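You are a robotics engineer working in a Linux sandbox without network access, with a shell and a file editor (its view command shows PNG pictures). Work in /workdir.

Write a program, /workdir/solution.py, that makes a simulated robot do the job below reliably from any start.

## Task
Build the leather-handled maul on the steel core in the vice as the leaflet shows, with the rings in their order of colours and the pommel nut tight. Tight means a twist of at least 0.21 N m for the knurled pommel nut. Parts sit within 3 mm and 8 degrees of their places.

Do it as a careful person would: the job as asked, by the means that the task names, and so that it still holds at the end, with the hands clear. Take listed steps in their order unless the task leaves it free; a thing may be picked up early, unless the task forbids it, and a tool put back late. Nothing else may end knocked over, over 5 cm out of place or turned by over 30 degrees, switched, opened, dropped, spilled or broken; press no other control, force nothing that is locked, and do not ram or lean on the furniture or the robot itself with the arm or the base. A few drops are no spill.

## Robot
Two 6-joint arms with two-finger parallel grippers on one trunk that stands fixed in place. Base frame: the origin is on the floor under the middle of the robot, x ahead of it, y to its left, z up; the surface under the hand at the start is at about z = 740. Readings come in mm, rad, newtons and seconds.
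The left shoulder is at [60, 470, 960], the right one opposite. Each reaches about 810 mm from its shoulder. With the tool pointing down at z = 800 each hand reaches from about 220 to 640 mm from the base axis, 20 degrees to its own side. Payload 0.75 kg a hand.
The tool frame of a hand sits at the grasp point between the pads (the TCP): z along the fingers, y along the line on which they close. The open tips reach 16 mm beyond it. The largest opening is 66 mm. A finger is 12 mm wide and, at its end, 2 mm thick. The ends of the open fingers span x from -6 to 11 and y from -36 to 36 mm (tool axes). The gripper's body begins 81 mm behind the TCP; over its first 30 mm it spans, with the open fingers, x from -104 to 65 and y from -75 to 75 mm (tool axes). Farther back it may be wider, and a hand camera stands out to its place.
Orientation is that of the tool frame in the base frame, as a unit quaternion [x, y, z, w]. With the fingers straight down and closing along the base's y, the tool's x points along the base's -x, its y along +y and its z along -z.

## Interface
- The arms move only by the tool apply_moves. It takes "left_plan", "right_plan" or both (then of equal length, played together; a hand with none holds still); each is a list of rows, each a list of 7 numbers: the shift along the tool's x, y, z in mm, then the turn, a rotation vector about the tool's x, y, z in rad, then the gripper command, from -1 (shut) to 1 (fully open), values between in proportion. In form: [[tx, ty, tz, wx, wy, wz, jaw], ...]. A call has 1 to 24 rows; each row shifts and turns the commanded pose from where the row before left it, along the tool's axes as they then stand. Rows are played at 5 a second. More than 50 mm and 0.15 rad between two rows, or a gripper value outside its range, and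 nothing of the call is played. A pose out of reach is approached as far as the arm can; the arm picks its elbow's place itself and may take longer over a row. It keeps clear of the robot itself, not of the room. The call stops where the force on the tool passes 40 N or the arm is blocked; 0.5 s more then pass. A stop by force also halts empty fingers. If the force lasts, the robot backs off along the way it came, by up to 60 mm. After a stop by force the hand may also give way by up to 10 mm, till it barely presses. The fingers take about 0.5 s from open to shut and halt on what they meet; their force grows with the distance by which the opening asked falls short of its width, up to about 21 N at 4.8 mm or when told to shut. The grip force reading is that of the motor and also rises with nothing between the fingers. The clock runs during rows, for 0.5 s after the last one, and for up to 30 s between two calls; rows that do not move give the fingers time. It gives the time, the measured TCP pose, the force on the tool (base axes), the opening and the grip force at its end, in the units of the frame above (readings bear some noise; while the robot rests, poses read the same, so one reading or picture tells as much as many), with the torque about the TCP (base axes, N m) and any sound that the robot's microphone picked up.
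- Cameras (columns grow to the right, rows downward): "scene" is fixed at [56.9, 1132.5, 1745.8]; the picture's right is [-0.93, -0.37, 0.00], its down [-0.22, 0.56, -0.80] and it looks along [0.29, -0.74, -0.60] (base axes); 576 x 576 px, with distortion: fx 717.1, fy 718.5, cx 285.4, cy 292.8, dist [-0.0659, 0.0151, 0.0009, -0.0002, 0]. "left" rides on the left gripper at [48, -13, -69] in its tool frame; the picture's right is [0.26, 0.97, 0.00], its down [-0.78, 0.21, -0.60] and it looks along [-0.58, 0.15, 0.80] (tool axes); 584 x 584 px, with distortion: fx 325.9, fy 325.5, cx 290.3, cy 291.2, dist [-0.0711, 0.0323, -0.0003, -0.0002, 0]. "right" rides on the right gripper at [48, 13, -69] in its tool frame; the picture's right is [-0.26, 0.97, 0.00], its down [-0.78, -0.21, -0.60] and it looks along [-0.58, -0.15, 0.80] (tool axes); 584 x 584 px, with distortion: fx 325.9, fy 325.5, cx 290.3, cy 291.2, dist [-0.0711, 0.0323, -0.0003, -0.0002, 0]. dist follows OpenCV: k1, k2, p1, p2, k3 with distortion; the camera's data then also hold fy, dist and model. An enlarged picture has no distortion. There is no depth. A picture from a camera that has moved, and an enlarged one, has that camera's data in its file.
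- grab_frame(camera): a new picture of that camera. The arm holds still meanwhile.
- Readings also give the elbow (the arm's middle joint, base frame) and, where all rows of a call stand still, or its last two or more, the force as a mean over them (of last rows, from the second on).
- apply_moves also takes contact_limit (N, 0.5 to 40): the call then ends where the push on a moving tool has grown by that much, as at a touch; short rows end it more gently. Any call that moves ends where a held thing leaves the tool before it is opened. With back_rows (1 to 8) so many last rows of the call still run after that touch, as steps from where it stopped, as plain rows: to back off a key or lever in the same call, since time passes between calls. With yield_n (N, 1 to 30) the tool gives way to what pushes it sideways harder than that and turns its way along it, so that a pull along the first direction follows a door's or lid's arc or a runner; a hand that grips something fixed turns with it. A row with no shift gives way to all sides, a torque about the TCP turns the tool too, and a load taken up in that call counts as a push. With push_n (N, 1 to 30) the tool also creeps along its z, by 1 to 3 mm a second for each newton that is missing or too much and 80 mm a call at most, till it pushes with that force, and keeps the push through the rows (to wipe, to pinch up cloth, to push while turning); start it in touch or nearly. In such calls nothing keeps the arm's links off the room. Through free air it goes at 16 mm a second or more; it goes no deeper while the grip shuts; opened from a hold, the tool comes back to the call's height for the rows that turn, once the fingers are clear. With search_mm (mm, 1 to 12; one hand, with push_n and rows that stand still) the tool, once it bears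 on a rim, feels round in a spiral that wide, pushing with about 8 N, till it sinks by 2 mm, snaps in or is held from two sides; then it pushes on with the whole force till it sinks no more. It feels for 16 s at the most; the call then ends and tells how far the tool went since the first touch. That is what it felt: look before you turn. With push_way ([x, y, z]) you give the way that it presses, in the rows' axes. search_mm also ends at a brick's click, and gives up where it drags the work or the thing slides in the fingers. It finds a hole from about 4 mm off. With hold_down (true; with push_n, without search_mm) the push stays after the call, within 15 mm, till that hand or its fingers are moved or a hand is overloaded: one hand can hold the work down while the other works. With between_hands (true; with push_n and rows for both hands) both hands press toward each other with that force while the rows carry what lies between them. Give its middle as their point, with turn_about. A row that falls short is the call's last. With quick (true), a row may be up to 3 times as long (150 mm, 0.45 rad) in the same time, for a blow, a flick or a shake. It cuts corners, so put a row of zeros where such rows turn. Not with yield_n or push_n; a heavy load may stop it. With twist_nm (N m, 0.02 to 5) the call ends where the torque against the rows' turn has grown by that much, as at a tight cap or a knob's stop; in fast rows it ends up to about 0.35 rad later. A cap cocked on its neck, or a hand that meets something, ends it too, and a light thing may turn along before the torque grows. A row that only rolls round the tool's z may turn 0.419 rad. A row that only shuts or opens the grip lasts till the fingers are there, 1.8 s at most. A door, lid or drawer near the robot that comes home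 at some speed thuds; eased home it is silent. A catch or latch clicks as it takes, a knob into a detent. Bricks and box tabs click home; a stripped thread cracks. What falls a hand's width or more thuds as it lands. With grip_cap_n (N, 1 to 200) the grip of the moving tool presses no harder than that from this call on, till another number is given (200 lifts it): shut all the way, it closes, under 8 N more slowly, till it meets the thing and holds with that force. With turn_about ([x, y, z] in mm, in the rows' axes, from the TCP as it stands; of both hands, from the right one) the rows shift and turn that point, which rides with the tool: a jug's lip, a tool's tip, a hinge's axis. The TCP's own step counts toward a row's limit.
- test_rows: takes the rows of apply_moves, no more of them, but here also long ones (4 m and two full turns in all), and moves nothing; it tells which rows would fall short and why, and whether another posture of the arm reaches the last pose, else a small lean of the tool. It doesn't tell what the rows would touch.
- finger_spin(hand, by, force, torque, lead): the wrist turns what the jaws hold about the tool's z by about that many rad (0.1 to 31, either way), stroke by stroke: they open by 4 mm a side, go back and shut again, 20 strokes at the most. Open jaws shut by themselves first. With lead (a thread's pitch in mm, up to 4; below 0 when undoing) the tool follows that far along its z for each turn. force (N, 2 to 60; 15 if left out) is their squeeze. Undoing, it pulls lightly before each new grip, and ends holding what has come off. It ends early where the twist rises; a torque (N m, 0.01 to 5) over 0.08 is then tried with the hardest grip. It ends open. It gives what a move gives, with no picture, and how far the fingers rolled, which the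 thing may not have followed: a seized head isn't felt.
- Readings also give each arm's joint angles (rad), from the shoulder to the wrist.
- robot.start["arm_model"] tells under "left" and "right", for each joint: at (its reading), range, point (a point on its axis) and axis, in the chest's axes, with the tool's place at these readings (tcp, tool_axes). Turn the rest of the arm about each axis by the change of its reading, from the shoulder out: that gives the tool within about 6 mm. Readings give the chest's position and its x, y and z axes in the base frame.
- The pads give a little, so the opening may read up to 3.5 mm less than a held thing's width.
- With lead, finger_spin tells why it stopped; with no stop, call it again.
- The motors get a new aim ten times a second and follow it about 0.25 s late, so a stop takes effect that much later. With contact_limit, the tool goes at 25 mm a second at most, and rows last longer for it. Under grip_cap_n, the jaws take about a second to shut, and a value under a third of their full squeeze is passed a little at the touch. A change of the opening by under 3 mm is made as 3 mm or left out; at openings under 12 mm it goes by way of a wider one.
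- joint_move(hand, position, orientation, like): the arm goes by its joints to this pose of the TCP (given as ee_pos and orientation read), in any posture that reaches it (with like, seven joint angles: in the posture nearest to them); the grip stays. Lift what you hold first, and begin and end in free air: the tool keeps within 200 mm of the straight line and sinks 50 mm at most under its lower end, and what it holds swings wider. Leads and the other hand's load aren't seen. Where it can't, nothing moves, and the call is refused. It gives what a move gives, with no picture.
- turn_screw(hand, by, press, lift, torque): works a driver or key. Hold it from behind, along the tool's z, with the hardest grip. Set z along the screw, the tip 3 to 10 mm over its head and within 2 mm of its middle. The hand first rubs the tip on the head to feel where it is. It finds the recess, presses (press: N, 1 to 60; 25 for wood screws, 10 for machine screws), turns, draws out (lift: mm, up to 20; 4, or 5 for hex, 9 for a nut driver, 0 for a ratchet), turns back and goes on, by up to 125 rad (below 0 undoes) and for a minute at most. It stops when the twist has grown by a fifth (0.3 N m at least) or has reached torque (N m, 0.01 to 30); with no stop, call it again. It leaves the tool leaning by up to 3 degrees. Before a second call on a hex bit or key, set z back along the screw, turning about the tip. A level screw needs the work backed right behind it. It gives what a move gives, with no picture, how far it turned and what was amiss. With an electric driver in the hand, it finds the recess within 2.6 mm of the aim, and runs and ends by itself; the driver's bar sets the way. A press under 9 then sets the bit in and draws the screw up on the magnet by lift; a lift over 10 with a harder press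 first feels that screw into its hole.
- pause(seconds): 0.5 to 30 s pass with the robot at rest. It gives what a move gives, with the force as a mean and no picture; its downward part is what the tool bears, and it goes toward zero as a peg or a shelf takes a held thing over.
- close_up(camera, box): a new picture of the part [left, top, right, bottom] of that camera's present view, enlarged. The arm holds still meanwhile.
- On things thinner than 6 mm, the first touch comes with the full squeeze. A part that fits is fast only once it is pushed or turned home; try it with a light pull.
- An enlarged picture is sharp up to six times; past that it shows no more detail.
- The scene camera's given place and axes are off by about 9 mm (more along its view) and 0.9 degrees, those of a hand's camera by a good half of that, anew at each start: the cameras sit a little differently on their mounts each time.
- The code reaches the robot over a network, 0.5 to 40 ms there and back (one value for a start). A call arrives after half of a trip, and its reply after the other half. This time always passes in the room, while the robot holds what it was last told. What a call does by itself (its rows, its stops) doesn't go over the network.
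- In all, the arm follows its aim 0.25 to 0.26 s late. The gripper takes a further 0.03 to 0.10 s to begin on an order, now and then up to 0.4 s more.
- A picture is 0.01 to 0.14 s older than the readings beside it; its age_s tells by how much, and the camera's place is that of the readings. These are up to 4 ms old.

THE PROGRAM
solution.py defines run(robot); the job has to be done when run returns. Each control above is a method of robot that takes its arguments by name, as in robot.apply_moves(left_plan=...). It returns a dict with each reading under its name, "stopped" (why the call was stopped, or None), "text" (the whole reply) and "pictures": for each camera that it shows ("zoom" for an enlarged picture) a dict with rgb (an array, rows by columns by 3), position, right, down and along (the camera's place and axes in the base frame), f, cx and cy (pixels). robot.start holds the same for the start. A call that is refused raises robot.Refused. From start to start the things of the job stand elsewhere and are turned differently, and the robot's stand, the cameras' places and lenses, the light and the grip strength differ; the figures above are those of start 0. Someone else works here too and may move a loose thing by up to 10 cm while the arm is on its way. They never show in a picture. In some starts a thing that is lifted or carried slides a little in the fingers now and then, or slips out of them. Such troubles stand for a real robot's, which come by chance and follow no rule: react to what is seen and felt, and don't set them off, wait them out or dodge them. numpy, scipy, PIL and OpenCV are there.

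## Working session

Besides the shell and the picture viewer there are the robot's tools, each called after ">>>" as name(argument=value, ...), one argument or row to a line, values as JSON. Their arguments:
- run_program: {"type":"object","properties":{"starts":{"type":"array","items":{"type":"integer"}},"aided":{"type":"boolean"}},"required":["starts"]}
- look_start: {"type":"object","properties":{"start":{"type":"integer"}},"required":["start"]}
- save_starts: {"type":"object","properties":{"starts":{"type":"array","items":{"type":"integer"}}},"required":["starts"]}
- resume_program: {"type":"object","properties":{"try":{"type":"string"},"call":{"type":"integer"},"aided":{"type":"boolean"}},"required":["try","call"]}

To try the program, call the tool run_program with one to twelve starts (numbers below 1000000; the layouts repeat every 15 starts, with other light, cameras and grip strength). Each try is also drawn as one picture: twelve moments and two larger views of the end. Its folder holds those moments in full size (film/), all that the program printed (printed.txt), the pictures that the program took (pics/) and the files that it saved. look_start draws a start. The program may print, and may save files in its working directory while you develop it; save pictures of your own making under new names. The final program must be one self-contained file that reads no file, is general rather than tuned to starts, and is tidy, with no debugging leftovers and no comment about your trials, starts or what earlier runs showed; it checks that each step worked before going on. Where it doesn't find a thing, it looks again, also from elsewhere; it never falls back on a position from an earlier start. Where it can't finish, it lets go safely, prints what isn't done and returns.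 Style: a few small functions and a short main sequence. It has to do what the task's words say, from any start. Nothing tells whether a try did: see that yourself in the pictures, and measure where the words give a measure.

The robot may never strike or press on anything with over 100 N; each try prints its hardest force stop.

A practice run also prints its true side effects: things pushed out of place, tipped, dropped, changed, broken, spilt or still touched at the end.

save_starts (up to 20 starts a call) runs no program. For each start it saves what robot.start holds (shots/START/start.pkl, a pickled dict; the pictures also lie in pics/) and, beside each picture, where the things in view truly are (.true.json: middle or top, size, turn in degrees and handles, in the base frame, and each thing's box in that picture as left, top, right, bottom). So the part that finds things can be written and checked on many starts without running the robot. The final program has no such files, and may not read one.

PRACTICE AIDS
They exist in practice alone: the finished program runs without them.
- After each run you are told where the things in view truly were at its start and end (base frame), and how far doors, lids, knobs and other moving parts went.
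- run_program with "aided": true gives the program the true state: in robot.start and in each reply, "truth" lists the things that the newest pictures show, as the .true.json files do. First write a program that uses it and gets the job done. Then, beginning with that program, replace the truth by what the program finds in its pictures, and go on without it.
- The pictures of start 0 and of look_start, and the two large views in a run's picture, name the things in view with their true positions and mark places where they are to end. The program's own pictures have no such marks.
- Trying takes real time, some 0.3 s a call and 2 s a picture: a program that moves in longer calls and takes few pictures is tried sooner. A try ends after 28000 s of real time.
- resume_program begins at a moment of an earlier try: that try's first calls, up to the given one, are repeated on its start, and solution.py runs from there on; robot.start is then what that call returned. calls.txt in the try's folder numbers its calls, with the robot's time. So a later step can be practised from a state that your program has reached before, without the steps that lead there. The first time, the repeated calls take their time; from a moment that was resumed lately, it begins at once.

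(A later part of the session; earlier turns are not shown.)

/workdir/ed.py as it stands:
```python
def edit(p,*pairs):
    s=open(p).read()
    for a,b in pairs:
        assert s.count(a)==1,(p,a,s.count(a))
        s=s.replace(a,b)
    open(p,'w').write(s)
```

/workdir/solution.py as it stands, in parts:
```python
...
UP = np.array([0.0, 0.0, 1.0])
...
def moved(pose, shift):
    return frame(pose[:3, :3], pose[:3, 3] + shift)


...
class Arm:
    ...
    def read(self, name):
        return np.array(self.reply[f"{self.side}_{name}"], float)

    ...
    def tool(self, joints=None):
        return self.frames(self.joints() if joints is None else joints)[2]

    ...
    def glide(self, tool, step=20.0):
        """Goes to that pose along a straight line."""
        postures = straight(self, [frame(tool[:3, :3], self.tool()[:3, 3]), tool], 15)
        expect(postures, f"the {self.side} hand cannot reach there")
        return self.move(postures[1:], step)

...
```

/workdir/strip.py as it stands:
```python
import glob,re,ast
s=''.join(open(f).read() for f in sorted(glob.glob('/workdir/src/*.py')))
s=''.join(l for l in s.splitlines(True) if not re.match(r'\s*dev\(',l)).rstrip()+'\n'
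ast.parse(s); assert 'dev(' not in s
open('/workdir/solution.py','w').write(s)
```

```bash
cd /workdir && sed -n 420,860p solution.py
```

```text
        return View(picture, self, joints)

    def close_look(self, point, radius):
        """An enlarged picture of all within that distance of the point."""
        whole = View(self.robot.start["pictures"][self.side], self, self.joints())
        half = min(radius * whole.scale(point), len(whole.rgb) / 2)
        middle = np.clip(whole.pixels(point), half, len(whole.rgb) - half)
        return self.look(np.r_[middle - half, middle + half])

    def send(self, rows, **options):
        """Plays rows of shifts and turns. False where the robot stopped on the way."""
        for first in range(0, len(rows), 24):
            plan = [[*map(float, row), self.jaw] for row in rows[first:first + 24]]
            self.reply = self.robot.apply_moves(**{self.side + "_plan": plan}, **options)
            if self.reply["stopped"]:
                self.way, self.ahead = np.zeros((2, 6))
                return False
        return True

    def move(self, postures, step=35.0, **options):
        """Goes through these joint readings, leading each joint by its sag and friction."""
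        before = self.joints()
        commands = [before + self.ahead]
        for posture in postures:
            expect(posture is not None, f"the {self.side} hand cannot reach there")
            self.way = np.where(abs(posture - before) > 0.002, np.sign(posture - before), self.way)
            self.ahead = lead(posture, self.way)
            goal = posture + self.ahead
            eighths = rows_through(np.linspace(commands[-1], goal, 9)).reshape(8, 2, 3)
            shift, angle = 8 * np.linalg.norm(eighths, axis=2).max(0)
            count = int(max(shift / step, angle / 0.125, abs(goal - commands[-1]).max() / 0.18)) + 1
            commands += list(np.linspace(commands[-1], goal, count + 1)[1:])
            before = posture
        return self.send(rows_through(commands + commands[-1:] * 3), **options)

    def glide(self, tool, step=20.0):
        """Goes to that pose along a straight line."""
        postures = straight(self, [frame(tool[:3, :3], self.tool()[:3, 3]), tool], 15)
        expect(postures, f"the {self.side} hand cannot reach there")
        return self.move(postures[1:], step)

    def settle(self, tool, tolerance):
        """Shifts the hand till the fingertips are about at their place in that pose, easing off what they bear on."""
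        for _ in range(6):
            miss = apply(tool, PINCH) - apply(self.tool(), PINCH)
            if self.read("ft_force")[2] > 6:
                miss[2] = tolerance
            posture = self.joints_for(moved(self.tool(), 0.9 * miss))
            if posture is None or np.linalg.norm(miss) < tolerance or not self.move([posture]):
                return

    def feel_down(self, width):
        """Presses gently straight down and feels round in a spiral that wide, till the load sinks no more."""
        self.send(np.zeros((3, 6)), push_n=5, search_mm=width, push_way=(-self.tool()[2, :3]).tolist())

    def twist(self, point, angle, **options):
        """Turns the tool clockwise about the upright through the point, sinking as the thread does."""
        tool = moved(self.tool(), -point)
        postures = [self.joints_for(frame(turn(-share * UP), point - share * PITCH / (2 * np.pi) * UP) @ tool)
                    for share in np.linspace(0, angle, int(angle / 0.11) + 2)[1:]]
        return self.move(list(takewhile(lambda posture: posture is not None, postures)), **options)

    def twist_felt(self, point, angle):
        """Turns the tool on by a small angle and gives the torque against it about that upright, in N m."""
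        self.twist(point, angle)
        return (self.read("moment") + np.cross(self.tool()[:3, 3] - point, self.read("ft_force")) / 1000)[2]

    def grip(self, opening):
        self.jaw = float(np.clip(2 * opening / WIDEST - 1, -1, 1))
        self.send(np.zeros((3, 6)))

    def holds(self, shape):
        return self.jaw == -1 and -4.5 < self.read("finger_gap") - 2 * shape.radius < 2


# ---------------------------------------------------------------- survey

# Postures of the left arm (mirrored for the right), high over the bench and unlike each other.
PARK = np.array([0.0, -0.5, 1.7, 0.0, 1.6, 0.0])
SURVEY = np.array([[-0.5, -0.6, 1.8, 0.0, 1.45, 0.0], [-1.0, 0.5, 1.0, -0.25, 2.05, -0.55],
                   [-1.35, 0.3, 1.2, 0.4, 1.3, -0.9], [-1.2, 0.7, 0.55, 0.0, 1.9, -0.5],
                   [-0.85, 0.8, 0.6, 0.65, 1.5, 2.0], [-0.45, 0.6, 0.6, 0.4, 2.05, 1.45],
                   [-0.2, 0.8, 0.55, -0.7, 2.0, -1.35], [0.0, 0.5, 1.1, -0.65, 1.3, -1.85],
                   [-0.25, 0.55, 0.95, -0.5, 1.45, 1.15], [0.55, -0.4, 1.75, -0.7, 1.85, 1.6]])


class Part:
    """A part with its frame, the sightings that frame rests on, and how it sits in the hand that holds it."""

    def __init__(self, kind, pose, sightings=()):
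        self.kind, self.shape, self.pose, self.sightings = kind, SHAPES[kind], pose, list(sightings)
        self.arm = self.grasp = self.first_grasp = None

    @property
    def foot(self):
        return self.pose[:3, 3]

    def stands(self):
        return self.pose[2, 2] > 0.98

    def in_hand(self):
        """The frame of the part while it is held."""
        return self.arm.tool() @ self.grasp


def foot_of(sighting):
    height = SHAPES[sighting.kind].height
    return sighting.view.on_plane(sighting.flat[None], BENCH + height)[0] - height * UP


def gather(sightings, kind, gate):
    """The places where most pictures agree on a part of that kind, as many as the leaflet has."""
    pool, parts = [sighting for sighting in sightings if sighting.kind == kind], []
    while pool and len(parts) < LEAFLET.count(kind):
        feet = np.array([foot_of(sighting) for sighting in pool])
        near = np.linalg.norm(feet[:, None] - feet, axis=2) < gate
        group = near[(near @ [sighting.score - 0.3 for sighting in pool]).argmax()]
        parts.append(Part(kind, upright(np.median(feet[group], axis=0)), compress(pool, group)))
        pool = list(compress(pool, np.linalg.norm(feet - parts[-1].foot, axis=1) > max(gate, 25)))
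    return parts


def adjust(arms, parts, slack):
    """Fits the errors of both arms and the parts' places to all sightings; slack is in pixels."""
    pairs = [(number, sighting) for number, part in enumerate(parts) for sighting in part.sightings]
    numbers = np.array([number for number, _ in pairs])
    owners = np.array([arms.index(sighting.view.arm) for _, sighting in pairs])
    joints = np.array([sighting.view.joints for _, sighting in pairs])
    flats = np.array([sighting.flat for _, sighting in pairs])
    weights = np.array([[60 if sighting.kind == "nut" else 326] for _, sighting in pairs])
    heights = [BENCH + part.shape.height for part in parts]

    def misses(values):
        cameras = np.zeros((len(pairs), 4, 4))
        for index, (arm, errors) in enumerate(zip(arms, values[:36].reshape(2, -1))):
            arm.errors = errors * DOUBT
            cameras[owners == index] = arm.camera(joints[owners == index])
        tops = np.c_[values[36:].reshape(-1, 2), heights][numbers]
        local = np.einsum("nij,ni->nj", cameras[:, :3, :3], tops - cameras[:, :3, 3])
        return np.r_[((local[:, :2] / local[:, 2:] - flats) * weights).ravel() / slack, values[:36] / 2]

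    start = np.concatenate([arm.errors / DOUBT for arm in arms] + [part.foot[:2] for part in parts])
    values = least_squares(misses, start, loss="cauchy", x_scale="jac", max_nfev=25, ftol=1e-5).x
    left_over = misses(values)[:-36] * slack
    for part, place in zip(parts, values[36:].reshape(-1, 2)):
        part.pose = upright(np.r_[place, BENCH])
    return np.linalg.norm(left_over.reshape(-1, 2), axis=1)


def calibrate(arms, views):
    """Finds the parts and the arms' errors together, beginning with the parts that are one of a kind."""
    sightings = [sighting for view in views for sighting in find_parts(view)]
    expect(len({sighting.kind for sighting in sightings}) > 5, "too few of the parts are in sight")
    for gate, slack, most in ((150, 20, 1), (60, 5, 1), (30, 2, 2), (12, 0.6, 2)):
        parts = [part for kind in SHAPES if LEAFLET.count(kind) <= most for part in gather(sightings, kind, gate)]
        misses = adjust(arms, parts, slack)
        for view in views:
            view.locate()
    expect(np.median(misses) < 1.0, "the pictures do not agree")
    return parts


def shaft_outline(side, depths=range(4, 190, 8)):
    """The core's two sides (x away from the camera) at depths under its top, that far outside their true edge."""
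    return np.array([[0, way * (CORE_RADIUS + side), -depth] for way in (-1, 1) for depth in depths])


def tip_outline(side):
    """The same for the whole outline of its threaded tip."""
    return np.r_[shaft_outline(side, np.linspace(2, THREAD_LENGTH - 1, 10)),
                 circle(CORE_RADIUS - 0.6 + side, side / 2 - 0.3, 10, -1.2, 1.2),
                 circle(CORE_RADIUS + side / 2, -THREAD_LENGTH - side, 6, 2.2, 4.1)]


def core_score(views, edges, blur):
    """A function that tells how well these edges fit the pictures for each of some places of the core's top."""
    def score(tips):
        sides = [max(0.8 / view.scale(tips[0]), blur) for view in views]
        return np.mean([view.contrast(facing(view, tips, edges(-side)), facing(view, tips, edges(side))).mean(1)
                        for view, side in zip(views, sides)], axis=0)
    return score


def find_core(views):
    """The middle of the core's top: over the green vice, where the edges of shaft and tip fit all pictures."""
    grid = lattice(range(250, 700, 4), range(-400, 400, 4), BENCH + 20)[:, :, 0]
    green = cv2.blur(np.nan_to_num([view.sample(view.colours()["green"], grid) for view in views]).mean(0), (21, 33))
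    expect(green.max() > 0.08, "the vice is not in sight")
    tip = np.r_[grid[np.unravel_index(green.argmax(), green.shape)][:2], CORE_TOP]
    tip = best_near(core_score(views, shaft_outline, 1.0), tip, [24, 24, 0], 1, 25)[0]
    score = core_score(views, tip_outline, 0.3)
    tip, fit = best_near(score, tip, [2.5, 2.5, 4], 3)
    expect(fit > 1.25 * np.median(score(tip + circle(9, 0, 12))), "the core is not in sight")
    return tip


def survey(arms, variant):
    """Pictures of the whole bench from both hands. Each variant has postures of its own."""
    views = []
    for arm in arms:
        for posture in SURVEY + 0.04 * np.sin(variant * np.arange(1, 7)):
            arm.move([posture * [arm.sign, 1, 1, arm.sign, 1, arm.sign]])
            views.append(arm.look())
        arm.move([PARK])
    return views


# ---------------------------------------------------------------- finding a part that has gone astray

MARK = 120  # the value of a marked pixel


def marked(view, shape, known):
    """The picture with a fourth layer that marks the part's colour, except on wider things and on the known parts."""
    mask, width = view.colours()[shape.colour], int(2.2 * shape.radius * view.focal[0] / (view.origin[2] - BENCH))
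    mask *= 1 - cv2.dilate(cv2.erode(mask, np.ones((width, width))), np.ones((width + 12, width + 12)))
    for part in known:
        rims = view.pixels(apply(part.pose, body(part.shape) * [1.1, 1.1, 1]))
        cv2.fillConvexPoly(mask, cv2.convexHull(np.int32(rims.round())), 0)
    view = copy(view)
    view.rgb = np.dstack([view.rgb, np.uint8(MARK * mask)])
    return view


def share_marked(views, points):
    """In what share of the pictures each point is marked."""
    seen = np.array([view.sample(view.rgb[..., 3], points) for view in views]) / MARK
    return np.nansum(seen, axis=0) / (np.isfinite(seen).sum(0) + 0.1 * len(views))


def filled(views, shape, pose):
    """How much of a part in that pose is marked."""
    return share_marked(views, apply(pose, 0.7 * body(shape, 8) + 0.15 * shape.height * UP)).mean()


def clearest(views, shape, pose):
    """The few pictures in which a marked thing in about that pose stands out best."""
    around = apply(pose, circle(shape.radius + 20, shape.hold))
    worth = np.array([(filled([view], shape, pose) - share_marked([view], around).mean())
                      * view.scale(pose[:3, 3]) ** 0.5 for view in views])
    return [views[index] for index in (-worth).argsort()[:np.clip(sum(worth > 0.6 * worth.max()), 4, 7)]]


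def marked_spots(views, shape, tip):
    """The likeliest places of a marked thing of the part's size, away from the core and the other kit."""
    grid = lattice(np.arange(STAND_FRONT - 10, LEAFLET_FRONT, 5), range(-600, 600, 5), BENCH + np.arange(4, 60, 6))
    size, places = shape.radius / 10, grid[:, :, 0] - 4 * UP
    votes = gaussian_filter(share_marked(views, grid) ** 2, [size, size, 1]).max(2)
    votes -= gaussian_filter(votes, 3 * size)
    x, y, _ = (places - tip).transpose(2, 0, 1)
    votes[(y < -358) & (x > -75) | (places[..., 0] > LEAFLET_FRONT - 40) | (np.hypot(x, y) < 20)] = 0
    on_vice = (abs(x) < 45) & (abs(y) < 70)
    votes[on_vice] /= 2  # the vice has bright and dark bits of its own
    places[on_vice] += 12 * UP
    spots = []
    while votes.max() > 0.015 and len(spots) < 5:
        spots.append(places[np.unravel_index(votes.argmax(), votes.shape)])
        votes[np.linalg.norm(places - spots[-1], axis=-1) < 2 * shape.radius] = 0
    return spots


def ways_to_lie(shape, spot):
    """The poses of a part that lies or leans on the bench at that spot, or lies on something there."""
    leans = [(lean, lift) for lean in range(0, 91 if shape.reversible else 181, 30) for lift in (0, 12, 24, 36)
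             if not lift or lean % 90 == 0]
    return np.array([moved(resting(shape, turn(np.radians(lean) * way)), spot + lift * UP)
                     for lean, lift in leans for way in circle(1, 0, 16 if lean % 180 else 1)])


def fit_any(views, shape, poses):
    """The best fit from any of these poses, each of which may be some way off. Level poses are favoured."""
    def level(poses):
        return abs(poses[..., 2, 2]) > 0.999

    def score(poses, blur):
        return sum(outline_score(view, shape, poses, blur) for view in views) * (1 + 0.1 * level(poses))

    for blur, kept in ((shape.radius / 5, 40), (shape.radius / 8, 12), (1.0, 3)):
        tries = upright(np.r_[circle(0, 0, 1), circle(blur, 0, 6), circle(2 * blur, 0, 12)][:, None]) @ poses
        scores = score(tries.reshape(-1, 4, 4), blur).reshape(len(tries), -1)
        poses = tries[scores.argmax(0), np.arange(len(poses))][scores.max(0).argsort()[-kept:]]
    poses = np.array([fit_outline(views, shape, pose, [3, 3, 3] + [8 * ~level(pose)] * 2, [0.5]) for pose in poses])
    return poses[score(poses, 0.25).argmax()]


def find_anyhow(views, shape, known, tip, seat):
    """The pose of a part that lies in any way on the bench or sits on the core; None where it is not seen."""
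    views = [marked(view, shape, known) for view in views]
    on_core = [np.array([seat]), upright(tip - np.outer([4, THREAD_LENGTH], UP))]
    best, most = None, 1.7
    for poses in [ways_to_lie(shape, spot) for spot in marked_spots(views, shape, tip)] + on_core:
        chosen = clearest(views, shape, poses[0])
        pose = fit_any(chosen, shape, poses)
        there = distinctness(chosen, shape, pose)
        if there > most and filled(views, shape, pose) > 0.2 and STAND_FRONT + 10 < pose[0, 3] < LEAFLET_FRONT - 35:
            best, most = pose, there
    if best is not None and best[2, 2] > 0.98:
        return upright(np.r_[best[:2, 3], BENCH if best[2, 3] < BENCH + 4 else best[2, 3]])
    return best


# ---------------------------------------------------------------- planning

CRUISE = CORE_TOP + 45  # the lowest point of hand and load travels this high
# Boxes as (x, y, z) from and to. A finger's y counts from its inner face.
FINGER_BOXES = np.array([[-5, 0, 6, 11, 6, 16], [-13, 0, -12, 15, 14, 6], [-25, 0, -40, 21, 25, -12],
                         [-31, 0, -80, 28, 28, -40]], float)
BODY_BOXES = np.array([[-38, -76, -110, 30, 76, -79], [18, -26, -97, 65, 26, -70], [-102, -23, -125, -78, 23, -93],
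                       [-112, -23, -135, -38, 23, -106], [-42, -32, -230, 25, 32, -110]], float)
FOREARM_BOXES = np.array([[-32, -32, -330, 32, 32, 25]], float)
CORNERS = np.array([[x, y, z] for x in (0, 3) for y in (1, 4) for z in (2, 5)])


def obstacles(tip, parts):
    """Points on all that the arm must keep off: the core, the vice, the other kit and the parts."""
    foot = np.r_[tip[:2], BENCH]
    points = [foot + circle(CORE_RADIUS, height, 4) for height in np.linspace(40, tip[2] - BENCH, 14)]
    for x_from, x_to, y_from, y_to, height in ((-40, 40, -65, 65, 12), (-25, 25, -40, 40, 36), (-25, 25, -68, -62, 30),
                                               (-65, 145, -440, -362, 18)):
        xs, ys = (np.linspace(a, b, int((b - a) / 16) + 2) for a, b in ((x_from, x_to), (y_from, y_to)))
        points.append(foot + [[x, y, height] for x in xs for y in ys])
    for part in parts:
        heights = np.linspace(0, part.shape.height, 2 + int(part.shape.height / 25))
        points += [apply(part.pose, circle(part.shape.radius, height, 10)) for height in heights]
    return np.concatenate(points)


def clearance(arm, postures, opening, points, load=None):
    """The room that hand, forearm and load have in each posture: from the points, bench, leaflets and robot's stand."""
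    _, wrists, tools = arm.frames(np.array(postures))
    finger = FINGER_BOXES + np.tile([0, opening / 2, 0], 2)
    hand = np.r_[finger, finger[:, [0, 4, 2, 3, 1, 5]] * np.tile([1, -1, 1], 2), BODY_BOXES]
    solids = [(tools, hand), (wrists, FOREARM_BOXES)]
    if load is not None:
        radius, height = load.shape.radius, load.shape.height
        solids.append((tools @ load.grasp, np.array([[-radius, -radius, 0, radius, radius, height]])))
    lowest = apply(tools, hand[:, CORNERS].reshape(-1, 3))[..., 2].reshape(len(tools), -1, 8).min(2) - BENCH
    room = np.where(lowest.min(1) > -2.5, lowest[:, -len(BODY_BOXES):].min(1), lowest.min(1))
    for poses, boxes in solids:
        x, _, z = apply(poses, boxes[:, CORNERS].reshape(-1, 3)).T
        to_leaflets, to_stand = LEAFLET_FRONT + 0.4 * (z - BENCH) - x, np.maximum(x - STAND_FRONT, z - STAND_TOP)
        room = np.min([room, *to_leaflets, *to_stand], axis=0)
        local = apply(np.linalg.inv(poses), points)
        near = ((local > boxes[:, :3].min(0) - 30) & (local < boxes[:, 3:].max(0) + 30)).all(2)
        local = local[near][:, None]
        np.minimum.at(room, near.nonzero()[0], np.maximum(boxes[:, :3] - local, local - boxes[:, 3:]).max(2).min(1))
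    return room


def grasp_at(height, tilt):
    """The frame of an upright part as seen from the tool, with the fingertips at that height on it."""
    axes = turn([0, np.pi - tilt, 0])
    return np.linalg.inv(frame(axes, height * UP - axes @ PINCH))


def holding(pose, spin, grasp):
    """The tool pose in which a part held that way has this frame, turned so far about its axis."""
    return pose @ frame(turn(spin * UP)) @ np.linalg.inv(grasp)


def bearing(arm, point):
    return np.arctan2(*(point - arm.shoulder)[1::-1])


def straight(arm, poses, step=25.0):
    """Postures along straight lines through poses of like orientation; None where the arm cannot follow."""
    path = [poses[0]]
    for start, end in zip(poses, poses[1:]):
        path += list(np.linspace(start, end, int(np.linalg.norm(end - start) / step) + 2)[1:])
    postures = []
    for pose in path:
        postures.append(arm.joints_for(pose))
        if postures[-1] is None or abs(postures[-1] - postures[-2:][0]).max() > 0.8:
            return None
    return postures


def climb(arm, posture, height):
    """Postures that take the fingertips straight up to that height, drawn in toward the shoulder where need be."""
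    tool, postures = arm.tool(posture), [posture]
    inward, rise = unit((arm.shoulder - tool[:3, 3]) * [1, 1, 0]), max(0, height - apply(tool, PINCH)[2])
    for lift in np.linspace(0, rise, int(rise / 35) + 2)[1:]:
        above = (arm.joints_for(moved(tool, lift * UP + pull * inward)) for pull in range(0, 101, 10))
        nearby = (joints for joints in above if joints is not None and abs(joints - postures[-1]).max() < 0.8)
        postures.append(next(nearby, postures[-1] - [0, 0.07, 0, 0, 0, 0]))
    return postures[1:]


def route(arm, start, goal, opening, points, load=None):
    """The postures to pass for a short way with room to spare."""
    hang = 0 if load is None else load.shape.hold + load.shape.radius / 2
    up, down = climb(arm, start, CRUISE + hang), climb(arm, goal, CRUISE + hang)[::-1]
    best, least = None, np.inf
    for stops in ([], up, down, up + down, up + [PARK] + down, up[:3] + [PARK] + down):
        way = [start, *stops, goal]
        postures = np.concatenate([np.linspace(a, b, int(abs(a - b) @ [35, 35, 25, 10, 10, 5]) + 2)[1:]
                                   for a, b in zip(way, way[1:])])
        heights = apply(arm.tool(postures), PINCH)[:, 2] - BENCH
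        room = np.minimum(clearance(arm, postures, opening, points, load), heights - 15)
        cost = np.sum(np.maximum(0, 24 - room) ** 3) + 5 * len(postures)
        if cost < least:
            best, least = way[1:], cost
        if room.min() > 22:
            break
    return best


Approach = namedtuple("Approach", "cost arm grasp goal hover")


def approach(arm, pose, grasp, lift, back, opening, points):
    """The best way round to hold a part in that pose, coming from a place so much higher and farther back."""
    goals = [holding(pose, spin, grasp) for spin in np.radians(range(0, 360, 10))]
    efforts = [abs(wrap(heading(goal) - bearing(arm, pose[:3, 3]))) + 3 * abs(goal[2, 1]) for goal in goals]
    best = None
    for effort, goal in sorted(zip(efforts, goals), key=lambda option: option[0]):
        if best and best.cost < effort:
            break
        hover = moved(goal, lift * UP - back * goal[:3, 2])
        postures = goal[2, 2] < -0.3 and abs(goal[2, 1]) < 0.55 and straight(arm, [goal, hover])
        if not postures or np.min(postures, 0)[4] < 0.25:
            continue
        room = clearance(arm, postures + climb(arm, postures[-1], CRUISE), opening, points).min()
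        strain = np.maximum(0, np.r_[0.5 - np.min(postures, 0)[[2, 4]], np.max(postures, 0)[1] - 1.3])
        cost = effort + max(0, 12 - room) ** 2 / 15 + 5 * strain.sum()
        if room > 1 and (not best or cost < best.cost):
            best = Approach(cost, arm, grasp, goal, hover)
    return best


def picks(arms, part, tilts, points):
    """The ways to take hold of a part with the fingers at these tilts to its axis."""
    shape, poses = part.shape, [part.pose]
    if shape.reversible and not part.stands():
        poses.append(part.pose @ frame(turn([0, np.pi, 0]), shape.height * UP))
    ways = (approach(arm, pose, grasp_at(shape.hold, tilt), 35, 45, shape.opening, points)
            for arm, pose, tilt in product(arms, poses, tilts))
    return [way for way in ways if way]


def cheapest(ways):
```

```bash
cd /workdir && sed -n 860,1280p solution.py
```

```text
def cheapest(ways):
    return min(filter(None, ways), key=lambda way: way.cost, default=None)


def sweep(arm, foot, grasp):
    """The first heading and the angle of the widest clockwise stroke round that foot that the arm makes with ease."""
    def easy(spin):
        joints = arm.joints_for(holding(upright(foot), spin, grasp))
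        return joints is not None and joints[2] > 0.45 and 0.45 < joints[4] < HIGHEST[4] - 0.1

    middle, offsets = bearing(arm, foot), np.radians(range(5, 56, 5))
    left, right = (max(takewhile(lambda offset: easy(middle + way * offset), offsets), default=0) for way in (1, -1))
    return middle + left, left + right


# ---------------------------------------------------------------- the job

TILTS = np.radians([20, 30, 40, 46, 50])  # of the fingers to a part that is to go on the core
ANY_TILTS = np.radians(np.arange(-175, 180, 10))
LEANS = np.radians(sorted(range(-180, 181, 12), key=abs))  # of a part that is set down
TURNING, TURNING_GAP = grasp_at(11.5, np.radians(28)), 48
SEATED, TIGHT, AMPLE = 0.2, 0.24, 0.3  # N m: the nut has met its seat; 0.21 with a margin; no more is needed


class Job:
    """The parts that are loose, held and on the core, and the steps that take them from one to the other."""

    def __init__(self, robot):
        self.arms = [Arm(robot, side) for side in ("left", "right")]
        self.loose, self.held, self.stack = [], None, []
        self.views, self.marks, self.tip = [], [], None  # the survey's pictures and parts, and the core's top
        self.examined = []  # the parts that have been checked for getting hemmed in

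    def seat(self, number=None):
        """The frame that the leaflet's part of that number, or else the next one, has in the maul."""
        below = LEAFLET[:len(self.stack) if number is None else number]
        return upright(np.r_[self.tip[:2], COLLAR_TOP + sum(SHAPES[kind].height for kind in below)])

    def points(self, without=None):
        return obstacles(self.tip, [part for part in self.loose + self.stack if part is not without])

    def on_core(self, pose):
        return np.linalg.norm(pose[:2, 3] - self.tip[:2]) < 7 and pose[2, 3] < self.tip[2] + 1

    # ------------------------------------------------------------ looking

    def get_bearings(self, variant):
        """Finds the parts and the core, and with them how far the arms' readings are off."""
        for arm in self.arms[::-1]:
            arm.move([PARK])
            arm.errors = np.zeros(len(DOUBT))
        self.views = survey(self.arms, variant)
        self.marks = calibrate(self.arms, self.views)
        self.loose, self.tip = list(self.marks), find_core(self.views)

    def find_missing(self, variant):
        """Looks all over for the parts that are not accounted for."""
        missing = Counter(LEAFLET) - Counter(part.kind for part in self.loose + self.stack)
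        if not missing:
            return
        for arm in self.arms:
            self.park(arm)
        views = survey(self.arms, variant)
        for kind in missing.elements():
            alike = [part for part in self.stack if part.shape.colour == SHAPES[kind].colour]
            pose = find_anyhow(views, SHAPES[kind], self.loose + alike, self.tip, self.seat())
            if pose is not None:
                self.loose.append(Part(kind, pose))

    def see(self, arm, shape, pose, reach):
        """Looks closely for a part in about that pose. Gives the picture, the pose, and whether the part is there."""
        view = arm.close_look(apply(pose, shape.height / 2 * UP), np.hypot(shape.radius, shape.height / 2) + 21)
        pose = fit_outline([view], shape, pose, reach)
        return view, pose, distinctness([view], shape, pose)

    def sight(self, arm, part):
        """Places a loose part from close by. One that has not moved since the survey refines the calibration."""
        view, pose, there = self.see(arm, part.shape, part.pose, [7, 7, 0, 0, 0] if part.stands() else [3, 3, 3, 2, 2])
        if there < DISTINCT:
            self.loose.remove(part)
            raise Trouble(f"the {part.kind} is not where it was")
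        if part.sightings and np.linalg.norm(pose[:3, 3] - part.foot) < 4:
            part.sightings.append(Sighting(view, "close", 1.0, view.ray(apply(pose, part.shape.height * UP))))
            adjust(self.arms, self.marks, 0.6)
            for seen in self.views + [view]:
                seen.locate()
            self.tip = best_near(core_score(self.views, tip_outline, 0.3), self.tip, [1.5, 1.5, 1.5], 3)[0]
            return fit_outline([view], part.shape, part.pose, [3, 3, 0, 0, 0])
        return pose

    def check_grasp(self):
        """Sees how the held part sits in the fingers now. True where it has kept its place in them."""
        part = self.held
        expect(part.arm.holds(part.shape), f"the {part.kind} has left the fingers")
        before, reach = part.in_hand(), [6, 1.5, 6, 0, 9]
        view, pose, _ = self.see(part.arm, part.shape, before, reach)
        if np.linalg.norm(part.grasp[:3, 3] - part.first_grasp[:3, 3]) > 4:
            poses = np.array([pose, fit_outline([view], part.shape, part.arm.tool() @ part.first_grasp, reach)])
            pose = poses[outline_score(view, part.shape, poses, 0.25).argmax()]
        change = np.linalg.inv(before) @ pose
        part.grasp = part.grasp @ (change if abs(change[0, 2]) > 0.04 else upright(change[:3, 3]))
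        return np.linalg.norm(change[:3, 3]) < 4 and abs(change[0, 2]) < 0.07

    def confirm(self, arm, kind):
        """Counts the part as built in once it is seen on its seat."""
        _, pose, there = self.see(arm, SHAPES[kind], self.seat(), [1.5, 1.5, 6, 0, 0])
        expect(there > DISTINCT and abs(pose[2, 3] - self.seat()[2, 3]) < 3.5, f"the {kind} is not on its seat")
        self.stack.append(Part(kind, self.seat()))

    # ------------------------------------------------------------ planning

    def way_onto_core(self, arm, part, grasp):
        if part.kind == "nut":
            first, angle = sweep(arm, self.tip, grasp)
            goal = holding(upright(self.tip), first, grasp)
            hover = moved(goal, 25 * UP)
            if angle < 1 or arm.joints_for(hover) is None:
                return None
            return Approach(2 - angle + abs(grasp[0, 2] - TURNING[0, 2]), arm, grasp, goal, hover)
        pose = moved(self.seat(), 12 * UP)
        return approach(arm, pose, grasp, self.tip[2] + 25 - pose[2, 3], 0, part.shape.opening,
                        obstacles(self.tip, [other for other in self.loose if other is not part]))

    def direct_pick(self, part):
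        """The best way to pick a part such that it can go straight on the core, if there is one."""
        ways = picks(self.arms, part, TILTS, self.points(part)) if part.stands() else []
        onward = [self.way_onto_core(way.arm, part, way.grasp) for way in ways]
        return cheapest(way._replace(cost=way.cost + then.cost) for way, then in zip(ways, onward) if then)

    def any_pick(self, part):
        """The best way to pick a part at all, with the fingers as nearly along its axis as may be."""
        return cheapest(way._replace(cost=way.cost + 6 * max(0, np.arccos(-way.grasp[2, 2]) - 0.75))
                        for way in picks(self.arms, part, ANY_TILTS, self.points(part)))

    def hemmed_in(self, part):
        """True where the parts that go on the core before this one would keep the hands from it."""
        number = len(LEAFLET) - 1 - LEAFLET[::-1].index(part.kind)
        if number == len(self.stack):
            return False
        built = [Part(kind, self.seat(before)) for before, kind in enumerate(LEAFLET[:number])]
        left = [other for other in self.loose if other is not part and other.kind in LEAFLET[number:]]
        then, now = (cheapest(picks(self.arms, part, TILTS, obstacles(self.tip, others)))
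                     for others in (built + left, left))
        return now and (not then or then.cost > max(6, now.cost + 3))

    def free_spots(self, part):
        """Clear places on the bench from where the part could go straight on the core."""
        spots = lattice(range(290, 620, 20), range(-350, 351, 20), BENCH).reshape(-1, 3)
        room = np.linalg.norm(spots[:, None, :2] - self.points()[:, :2], axis=2).min(1) - part.shape.radius
        handy = np.linalg.norm(spots[:, :2] - [340, self.tip[1] / 2], axis=1) - 4 * np.minimum(room, 70)
        chosen = []
        for spot in spots[handy.argsort()][room[handy.argsort()] > 25]:
            if all(np.linalg.norm(spot - other) > 55 for other in chosen):
                chosen.append(spot)
        ways = [self.direct_pick(Part(part.kind, upright(spot))) for spot in chosen[:14]]
        return [spot for spot, way in zip(chosen, ways) if way and way.cost < 4]

    def way_onto_bench(self, part):
        """The way to set a held part down upright, or else as nearly so as the arm can."""
        spots, points = self.free_spots(part) + [np.r_[part.foot[:2], BENCH]], self.points()
        for lean in LEANS:
            rest = moved(resting(part.shape, turn([0, lean, 0])), 12 * UP * (1 < abs(lean) < 1.3))
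            grasp = part.grasp @ np.linalg.inv(rest)
            ways = [approach(part.arm, upright(spot), grasp, 45, 0, part.shape.opening, points) for spot in spots]
            if any(ways):
                return cheapest(ways[:-1]) or ways[-1]
        raise Trouble(f"the {part.kind} cannot be set down as it is held")

    # ------------------------------------------------------------ moving

    def travel(self, arm, posture):
        load = self.held if self.held and self.held.arm is arm else None
        way = route(arm, arm.joints(), posture, float(arm.read("finger_gap")), self.points(), load)
        expect(arm.move(way), f"the {arm.side} hand {arm.reply['stopped']}")

    def park(self, arm):
        if abs(arm.joints() - PARK).max() > 0.1:
            self.travel(arm, PARK)

    def reach(self, way, opening):
        """Parks the other arm and brings the open hand to where that approach begins."""
        self.park(self.arms[1 - self.arms.index(way.arm)])
        way.arm.grip(opening)
        self.travel(way.arm, way.arm.joints_for(way.hover))

    def pick(self, part, way):
        arm, seen_from_part = way.arm, np.linalg.inv(part.pose) @ way.goal
        self.reach(way, part.shape.opening)
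        goal = self.sight(arm, part) @ seen_from_part
        self.loose.remove(part)
        self.held, part.arm, part.grasp = part, arm, way.grasp
        for pose, tolerance in ((moved(goal, 6 * UP), 2.0), (goal, 1.4)):
            expect(arm.glide(pose), f"the hand met something on its way to the {part.kind}")
            arm.settle(pose, tolerance)
        arm.grip(0)
        part.grasp = part.first_grasp = np.linalg.inv(arm.tool()) @ goal @ way.grasp
        part.grasp[1, 3] = 0
        expect(arm.holds(part.shape), f"the fingers did not close on the {part.kind}")
        for pose in (moved(goal, 20 * UP), way.hover):
            expect(arm.glide(pose) and arm.holds(part.shape), f"the {part.kind} did not come up")

    def withdraw(self, arm, opening):
        """Opens the fingers and draws them back."""
        self.held = None
        arm.grip(opening)
        back = moved(arm.tool(), 10 * UP - 45 * arm.tool()[:3, 2])
        if straight(arm, [arm.tool(), back], 15):
            arm.glide(back)

    def set_down(self):
        part, arm = self.held, self.held.arm
        if self.on_core(part.in_hand()):
            self.lift_off()
        way = self.way_onto_bench(part)
        gap = max(0.5, apply(way.goal @ part.grasp, body(part.shape))[:, 2].min() - BENCH)
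        self.travel(arm, arm.joints_for(way.hover))
        self.check_grasp()
        goal = moved(way.hover, (BENCH + gap - apply(way.hover @ part.grasp, body(part.shape))[:, 2].min()) * UP)
        arm.glide(moved(goal, 6 * UP))
        arm.settle(goal, 1.5)
        pose = part.in_hand()
        if pose[2, 2] > 0.97 and arm.holds(part.shape):
            self.loose.append(Part(part.kind, upright(np.r_[pose[:2, 3], BENCH])))
        self.withdraw(arm, part.shape.opening)

    def free_hand(self):
        """Sets down what a hand still holds after a trouble."""
        if self.held and self.held.arm.holds(self.held.shape):
            self.set_down()
        elif self.held:
            self.withdraw(self.held.arm, self.held.shape.opening)

    def move_aside(self, parts):
        """Moves the first of these parts that a hand can get at to a handier place, and stands it up."""
        for part in parts:
            way = self.any_pick(part)
            if way:
                self.pick(part, way)
                return self.set_down()
        raise Trouble(f"no hand can get at the {parts[0].kind}")

    # ------------------------------------------------------------ assembling

    def depth(self):
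        return self.tip[2] - self.held.in_hand()[2, 3]

    def lift_off(self):
        arm = self.held.arm
        arm.glide(moved(arm.tool(), (self.depth() + 22) * UP), 10)

    def set_on_tip(self):
        """Brings the held part over the core and feels it onto the tip."""
        part, arm = self.held, self.held.arm
        for _ in range(3):
            way = self.way_onto_core(arm, part, part.grasp)
            expect(way, f"the {part.kind} cannot go on the core as it is held")
            self.travel(arm, arm.joints_for(way.hover))
            if self.check_grasp():
                break
        above = holding(upright(self.tip + 4 * UP), heading(way.hover), part.grasp)
        expect(arm.glide(above), f"the {part.kind} did not get to the tip")
        arm.settle(above, 1.5)
        arm.feel_down(4)

    def threaded(self):
        """Feels the held part on past the shoulder under the thread. True where it is seen to be on the core."""
        for _ in range(4):
            if 2.5 < self.depth() < THREAD_LENGTH + 3 and self.held.arm.holds(self.held.shape):
                self.held.arm.feel_down(2.5)
        self.check_grasp()
        pose = self.held.in_hand()
        return self.depth() > THREAD_LENGTH + 2 and pose[2, 2] > 0.99 and self.on_core(pose)

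    def slide_on(self):
        part, arm = self.held, self.held.arm
        for _ in range(3):
            self.set_on_tip()
            if self.threaded():
                arm.glide(moved(arm.tool(), (self.seat()[2, 3] + 1.5 - part.in_hand()[2, 3]) * UP), 12)
                if part.in_hand()[2, 3] > self.seat()[2, 3] + 4 and arm.holds(part.shape):
                    arm.feel_down(1.5)
                self.withdraw(arm, part.shape.opening)
                return self.confirm(arm, part.kind)
            self.lift_off()
        raise Trouble(f"the {part.kind} does not go on the core")

    def comes_along(self):
        """Pulls lightly upward. True where the held part follows."""
        arm = self.held.arm
        start = arm.tool()[2, 3]
        for _ in range(8):
            arm.glide(moved(arm.tool(), 3 * UP))
            if arm.read("ft_force")[2] < -8 or not arm.holds(self.held.shape):
                break
            if arm.tool()[2, 3] > start + 5:
                return True
        return False

    def start_nut(self):
        """Sets the nut on the tip and turns it till a light pull no longer takes it off."""
        part, arm = self.held, self.held.arm
        for _ in range(3):
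            self.set_on_tip()
            arm.twist(self.tip, max(1.0, sweep(arm, self.tip, part.grasp)[1]), twist_nm=SEATED)
            if not self.comes_along():
                self.loose.append(Part("nut", upright(self.tip - 3.5 * UP)))
                return self.withdraw(arm, TURNING_GAP)
            self.lift_off()
        raise Trouble("the nut does not take the thread")

    def swing_back(self, arm, foot):
        """Takes the open fingers round the nut to where a stroke begins. Gives the angle of that stroke."""
        first, angle = sweep(arm, foot, TURNING)
        back = wrap(first - heading(arm.tool()))
        arm.move([arm.joints_for(holding(upright(foot + 4 * np.sin(np.pi * share) * UP), first - share * back, TURNING))
                  for share in np.linspace(1, 0, 9)[1:]])
        arm.settle(holding(upright(foot), first, TURNING), 1.5)
        return angle

    def stroke(self, arm, nut):
        """Grips the nut anew and turns it as far as the arm can. True where it may have met its seat."""
        angle = self.swing_back(arm, nut.foot)
        arm.grip(0)
        expect(arm.holds(nut.shape), "the fingers did not close on the nut")
        before = heading(arm.tool())
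        free = arm.twist(nut.foot, angle, twist_nm=SEATED)
        nut.foot[2] = max(nut.foot[2] - wrap(before - heading(arm.tool())) * PITCH / (2 * np.pi), self.seat()[2, 3])
        arm.grip(TURNING_GAP)
        return not free or nut.foot[2] == self.seat()[2, 3]

    def tighten(self, arm, nut):
        """Turns the nut in small steps, since a weak grip rides over its knurls. Gives the greatest twist on it."""
        self.swing_back(arm, nut.foot)
        friction, twist = np.median([arm.twist_felt(nut.foot, 0.07) for _ in range(3)]), 0
        arm.grip(0)
        expect(arm.holds(nut.shape), "the fingers did not close on the nut")
        for _ in range(12):
            twist = max(twist, arm.twist_felt(nut.foot, 0.055) - friction)
            if twist > AMPLE:
                break
        arm.grip(TURNING_GAP)
        return twist

    def screw_down(self, nut):
        """Runs the nut down the thread and tightens it till the full twist has been felt twice."""
        ends = nut.foot, self.seat()[:3, 3]
        arm = max(self.arms, key=lambda arm: sum(sweep(arm, foot, TURNING)[1] for foot in ends))
        goal = holding(nut.pose, sweep(arm, nut.foot, TURNING)[0], TURNING)
        self.reach(Approach(0, arm, TURNING, goal, moved(goal, 10 * UP - 45 * goal[:3, 2])), TURNING_GAP)
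        if self.see(arm, nut.shape, nut.pose, [1.5, 1.5, 4, 0, 0])[2] < DISTINCT:
            self.loose.remove(nut)
            raise Trouble("the nut is not on the core")
        arm.glide(goal)
        twists = [0, 0]
        try:
            for _ in range(50):
                if twists[-1] > SEATED or self.stroke(arm, nut):
                    twists.append(self.tighten(arm, nut))
                if sorted(twists)[-2] > TIGHT or len(twists) > 14:
                    break
        finally:
            self.withdraw(arm, TURNING_GAP)
        expect(sorted(twists)[-2] > TIGHT, "the nut is not tight")
        print(f"The nut took a twist of {max(twists):.2f} N m.")
        self.loose.remove(nut)
        self.confirm(arm, "nut")

    def advance(self):
        """Does what comes next for the leaflet's next part."""
        for part in [part for part in self.loose if part not in self.examined]:
            self.examined.append(part)
            if self.hemmed_in(part):
                return self.move_aside([part])
        kind = LEAFLET[len(self.stack)]
        parts = [part for part in self.loose if part.kind == kind]
        expect(parts, f"no {kind} is in sight")
        lodged = [part for part in parts if self.on_core(part.pose)]
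        if lodged and kind == "nut":
            return self.screw_down(lodged[0])
        if lodged and lodged[0].foot[2] < self.seat()[2, 3] + 3:
            self.loose.remove(lodged[0])
            return self.stack.append(Part(kind, self.seat()))
        choices = [(way, part) for part in lodged or parts if (way := self.direct_pick(part))]
        if not choices:
            return self.move_aside(sorted(self.loose, key=lambda part: np.linalg.norm(part.foot - parts[0].foot))[:4])
        way, part = min(choices, key=lambda choice: choice[0].cost)
        self.pick(part, way)
        return self.start_nut() if kind == "nut" else self.slide_on()

    def build(self):
        """Mounts part after part. After a trouble it frees the hand, looks for what is missing and tries again."""
        tries = 0
        while len(self.stack) < len(LEAFLET) and tries < 12:
            built = len(self.stack)
            try:
                if self.tip is None:
                    self.get_bearings(tries)
                self.free_hand()
                self.find_missing(max(0, tries - 2))
                self.advance()
            except Trouble as trouble:
                print(f"Trouble: {trouble}.")
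            tries = 0 if len(self.stack) > built else tries + 1

    def stand_clear(self):
        expect(self.tip is not None, "the work was not found")
        self.free_hand()
        for arm in self.arms:
            self.park(arm)


def run(robot):
    job = Job(robot)
    for step in (job.build, job.stand_clear):
        try:
            step()
        except (Trouble, robot.Refused) as trouble:
            print(f"Stopped: {trouble}.")
    undone = LEAFLET[len(job.stack):]
    print(f"Not done: {', '.join(undone)}." if undone else "The maul is built and its nut is tight.")
```

```bash
cd /workdir && python - <<'E'
from ed import edit
edit('src/f_job.py', ("        for _ in range(8):\n            arm.glide(moved(arm.tool(), 3 * UP))", "        for _ in range(12):\n            arm.glide(moved(arm.tool(), 3 * UP))"))
E
python strip.py && python -c "import ast;ast.parse(open('solution.py').read())" && (python -m pyflakes solution.py 2>/dev/null || echo nopyflakes); grep -n "range(12)" solution.py
```

```text
nopyflakes
1150:        for _ in range(12):
1196:        for _ in range(12):
```

>>> run_program(
  starts=[200,201,202,203,204],
)

```text
start 200: the program ran to its end; ended at 1863 s after 868 calls; force stops 1, the hardest at 40 N; side effects: none; picture: runs/049_start200/film.png
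truly, at the start (base frame, mm): wide brass washer middle [287.0, 90.0, 744.0], turned -167.0 degrees; maul head middle [363.0, 292.0, 775.0], turned 152.0 degrees; tapered brass ferrule middle [657.0, -313.0, 748.0], turned -48.0 degrees; leather handle ring middle [312.0, -204.0, 747.0], turned 169.0 degrees; leather handle ring middle [368.0, -110.0, 747.0], turned 159.0 degrees; leather handle ring middle [489.0, -283.0, 747.0], turned 6.0 degrees; leather handle ring middle [531.0, -124.0, 747.0], turned 39.0 degrees; leather handle ring middle [461.0, 126.0, 747.0], turned -143.0 degrees; leather handle ring middle [561.0, 34.0, 747.0], turned -94.0 degrees; leather handle ring middle [410.0, 68.0, 747.0], turned 86.0 degrees; steel butt ring middle [454.0, -170.0, 745.0], turned 140.0 degrees; knurled pommel nut middle [401.0, -30.0, 751.0], turned 148.0 degrees
truly, at the end (base frame, mm): wide brass washer middle [465.0, -30.0, 778.0], turned -136.0 degrees; maul head middle [465.0, -30.0, 818.0], turned -17.0 degrees; tapered brass ferrule middle [465.0, -30.0, 861.0], turned 44.0 degrees; leather handle ring middle [465.0, -30.0, 876.0], turned -172.0 degrees; leather handle ring middle [465.0, -30.0, 890.0], turned 150.0 degrees; leather handle ring middle [465.0, -30.0, 932.0], turned 94.0 degrees; leather handle ring middle [465.0, -30.0, 918.0], turned 64.0 degrees; leather handle ring middle [465.0, -30.0, 904.0], turned -90.0 degrees; leather handle ring middle [465.0, -30.0, 946.0], turned -5.0 degrees; leather handle ring middle [465.0, -30.0, 959.0], turned 55.0 degrees; steel butt ring middle [465.0, -30.0, 971.0], turned -173.0 degrees; knurled pommel nut middle [465.0, -30.0, 988.0], turned 134.0 degrees
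Trouble: the left hand stopped in row 13 (left hand): the held thing left the tool; the commanded pose is now the measured one.
Trouble: the fingers did not close on the red ring.
Trouble: the right hand stopped in row 10 (right hand): the held thing left the tool; the commanded pose is now the measured one.
Trouble: the left hand stopped in row 10 (left hand): the held thing left the tool; the commanded pose is now the measured one.
Trouble: the fingers did not close on the black ring.
Trouble: the nut did not come up.
The nut took a twist of 0.34 N m.
The maul is built and its nut is tight.

start 201: the program ran to its end; ended at 1324 s after 573 calls; force stops 0; side effects: none; picture: runs/049_start201/film.png
truly, at the start (base frame, mm): wide brass washer middle [502.0, 198.0, 744.0], turned -154.0 degrees; maul head middle [534.0, 77.0, 775.0], turned 142.0 degrees; tapered brass ferrule middle [420.0, -192.0, 748.0], turned -96.0 degrees; leather handle ring middle [454.0, -260.0, 747.0], turned -37.0 degrees; leather handle ring middle [364.0, 97.0, 747.0], turned -129.0 degrees; leather handle ring middle [431.0, 89.0, 747.0], turned 91.0 degrees; leather handle ring middle [499.0, -170.0, 747.0], turned 21.0 degrees; leather handle ring middle [368.0, 318.0, 747.0], turned 7.0 degrees; leather handle ring middle [379.0, -2.0, 747.0], turned 161.0 degrees; leather handle ring middle [424.0, 351.0, 747.0], turned -164.0 degrees; steel butt ring middle [591.0, -133.0, 745.0], turned -136.0 degrees; knurled pommel nut middle [571.0, -55.0, 751.0], turned 62.0 degrees
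truly, at the end (base frame, mm): wide brass washer middle [465.0, -30.0, 778.0], turned 132.0 degrees; maul head middle [465.0, -30.0, 818.0], turned 126.0 degrees; tapered brass ferrule middle [465.0, -30.0, 861.0], turned -157.0 degrees; leather handle ring middle [465.0, -30.0, 959.0], turned -11.0 degrees; leather handle ring middle [465.0, -30.0, 890.0], turned -140.0 degrees; leather handle ring middle [465.0, -30.0, 932.0], turned 58.0 degrees; leather handle ring middle [465.0, -30.0, 918.0], turned 37.0 degrees; leather handle ring middle [465.0, -30.0, 904.0], turned 16.0 degrees; leather handle ring middle [465.0, -30.0, 945.0], turned 169.0 degrees; leather handle ring middle [465.0, -30.0, 876.0], turned 153.0 degrees; steel butt ring middle [465.0, -30.0, 971.0], turned -118.0 degrees; knurled pommel nut middle [465.0, -30.0, 988.0], turned -18.0 degrees
Trouble: the ferrule is not where it was.
Trouble: the left hand stopped in row 6 (left hand): the held thing left the tool; the commanded pose is now the measured one.
The nut took a twist of 0.31 N m.
The maul is built and its nut is tight.

start 202: the program ran to its end; ended at 1208 s after 477 calls; force stops 0; side effects: none; picture: runs/049_start202/film.png
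truly, at the start (base frame, mm): wide brass washer middle [540.0, 137.0, 744.0], turned -46.0 degrees; maul head middle [319.0, -93.0, 775.0], turned -51.0 degrees; tapered brass ferrule middle [392.0, 27.0, 748.0], turned -54.0 degrees; leather handle ring middle [266.0, -162.0, 747.0], turned -85.0 degrees; leather handle ring middle [366.0, -219.0, 747.0], turned 30.0 degrees; leather handle ring middle [561.0, 55.0, 747.0], turned 100.0 degrees; leather handle ring middle [600.0, -112.0, 747.0], turned 45.0 degrees; leather handle ring middle [342.0, 128.0, 747.0], turned 157.0 degrees; leather handle ring middle [514.0, -15.0, 747.0], turned -48.0 degrees; leather handle ring middle [628.0, -255.0, 747.0], turned -168.0 degrees; steel butt ring middle [438.0, -465.0, 745.0], turned 20.0 degrees; knurled pommel nut middle [581.0, -177.0, 751.0], turned -170.0 degrees
truly, at the end (base frame, mm): wide brass washer middle [465.0, -130.0, 778.0], turned -125.0 degrees; maul head middle [465.0, -130.0, 818.0], turned -121.0 degrees; tapered brass ferrule middle [465.0, -130.0, 861.0], turned -115.0 degrees; leather handle ring middle [465.0, -130.0, 959.0], turned -180.0 degrees; leather handle ring middle [465.0, -130.0, 890.0], turned 82.0 degrees; leather handle ring middle [465.0, -130.0, 932.0], turned 48.0 degrees; leather handle ring middle [465.0, -130.0, 918.0], turned 45.0 degrees; leather handle ring middle [465.0, -130.0, 904.0], turned 140.0 degrees; leather handle ring middle [465.0, -130.0, 945.0], turned 8.0 degrees; leather handle ring middle [465.0, -130.0, 876.0], turned 151.0 degrees; steel butt ring middle [465.0, -130.0, 971.0], turned 133.0 degrees; knurled pommel nut middle [465.0, -130.0, 988.0], turned 129.0 degrees
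The nut took a twist of 0.32 N m.
The maul is built and its nut is tight.

start 203: the program ran to its end; ended at 1118 s after 510 calls; force stops 0; side effects: none; picture: runs/049_start203/film.png
truly, at the start (base frame, mm): wide brass washer middle [351.0, -47.0, 744.0], turned 121.0 degrees; maul head middle [472.0, 270.0, 775.0], turned 83.0 degrees; tapered brass ferrule middle [555.0, 77.0, 748.0], turned -17.0 degrees; leather handle ring middle [322.0, -240.0, 747.0], turned 65.0 degrees; leather handle ring middle [521.0, -138.0, 747.0], turned 106.0 degrees; leather handle ring middle [676.0, -196.0, 747.0], turned 65.0 degrees; leather handle ring middle [428.0, 141.0, 747.0], turned 150.0 degrees; leather handle ring middle [566.0, 391.0, 747.0], turned 125.0 degrees; leather handle ring middle [511.0, -257.0, 747.0], turned -75.0 degrees; leather handle ring middle [321.0, 55.0, 747.0], turned -42.0 degrees; steel butt ring middle [373.0, -155.0, 745.0], turned -177.0 degrees; knurled pommel nut middle [467.0, -107.0, 751.0], turned 105.0 degrees
truly, at the end (base frame, mm): wide brass washer middle [465.0, 20.0, 778.0], turned 171.0 degrees; maul head middle [465.0, 20.0, 818.0], turned 52.0 degrees; tapered brass ferrule middle [465.0, 20.0, 861.0], turned 3.0 degrees; leather handle ring middle [465.0, 20.0, 876.0], turned 37.0 degrees; leather handle ring middle [465.0, 20.0, 946.0], turned 75.0 degrees; leather handle ring middle [465.0, 20.0, 904.0], turned 95.0 degrees; leather handle ring middle [465.0, 20.0, 918.0], turned 177.0 degrees; leather handle ring middle [465.0, 20.0, 932.0], turned 45.0 degrees; leather handle ring middle [465.0, 20.0, 890.0], turned -16.0 degrees; leather handle ring middle [465.0, 20.0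, 959.0], turned -90.0 degrees; steel butt ring middle [465.0, 20.0, 971.0], turned 157.0 degrees; knurled pommel nut middle [465.0, 20.0, 988.0], turned 52.0 degrees
The nut took a twist of 0.35 N m.
The maul is built and its nut is tight.

start 204: the program ran to its end; ended at 1123 s after 517 calls; force stops 0; side effects: none; picture: runs/049_start204/film.png
truly, at the start (base frame, mm): wide brass washer middle [344.0, 124.0, 744.0], turned 22.0 degrees; maul head middle [564.0, 265.0, 775.0], turned -110.0 degrees; tapered brass ferrule middle [256.0, -50.0, 748.0], turned -32.0 degrees; leather handle ring middle [425.0, -129.0, 747.0], turned 6.0 degrees; leather handle ring middle [389.0, -56.0, 747.0], turned -176.0 degrees; leather handle ring middle [535.0, 186.0, 747.0], turned -21.0 degrees; leather handle ring middle [329.0, 55.0, 747.0], turned -80.0 degrees; leather handle ring middle [546.0, -30.0, 747.0], turned 110.0 degrees; leather handle ring middle [632.0, -31.0, 747.0], turned -83.0 degrees; leather handle ring middle [251.0, 274.0, 747.0], turned 92.0 degrees; steel butt ring middle [574.0, 49.0, 745.0], turned -138.0 degrees; knurled pommel nut middle [504.0, -172.0, 751.0], turned -52.0 degrees
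truly, at the end (base frame, mm): wide brass washer middle [465.0, 20.0, 778.0], turned 12.0 degrees; maul head middle [465.0, 20.0, 818.0], turned -139.0 degrees; tapered brass ferrule middle [465.0, 20.0, 861.0], turned 46.0 degrees; leather handle ring middle [465.0, 20.0, 876.0], turned 13.0 degrees; leather handle ring middle [465.0, 20.0, 890.0], turned 172.0 degrees; leather handle ring middle [465.0, 20.0, 904.0], turned -69.0 degrees; leather handle ring middle [465.0, 20.0, 918.0], turned -120.0 degrees; leather handle ring middle [465.0, 21.0, 932.0], turned 98.0 degrees; leather handle ring middle [465.0, 20.0, 946.0], turned -75.0 degrees; leather handle ring middle [465.0, 20.0, 959.0], turned 143.0 degrees; steel butt ring middle [465.0, 20.0, 971.0], turned -122.0 degrees; knurled pommel nut middle [465.0, 20.0, 988.0], turned -103.0 degrees
The nut took a twist of 0.35 N m.
The maul is built and its nut is tight.
```

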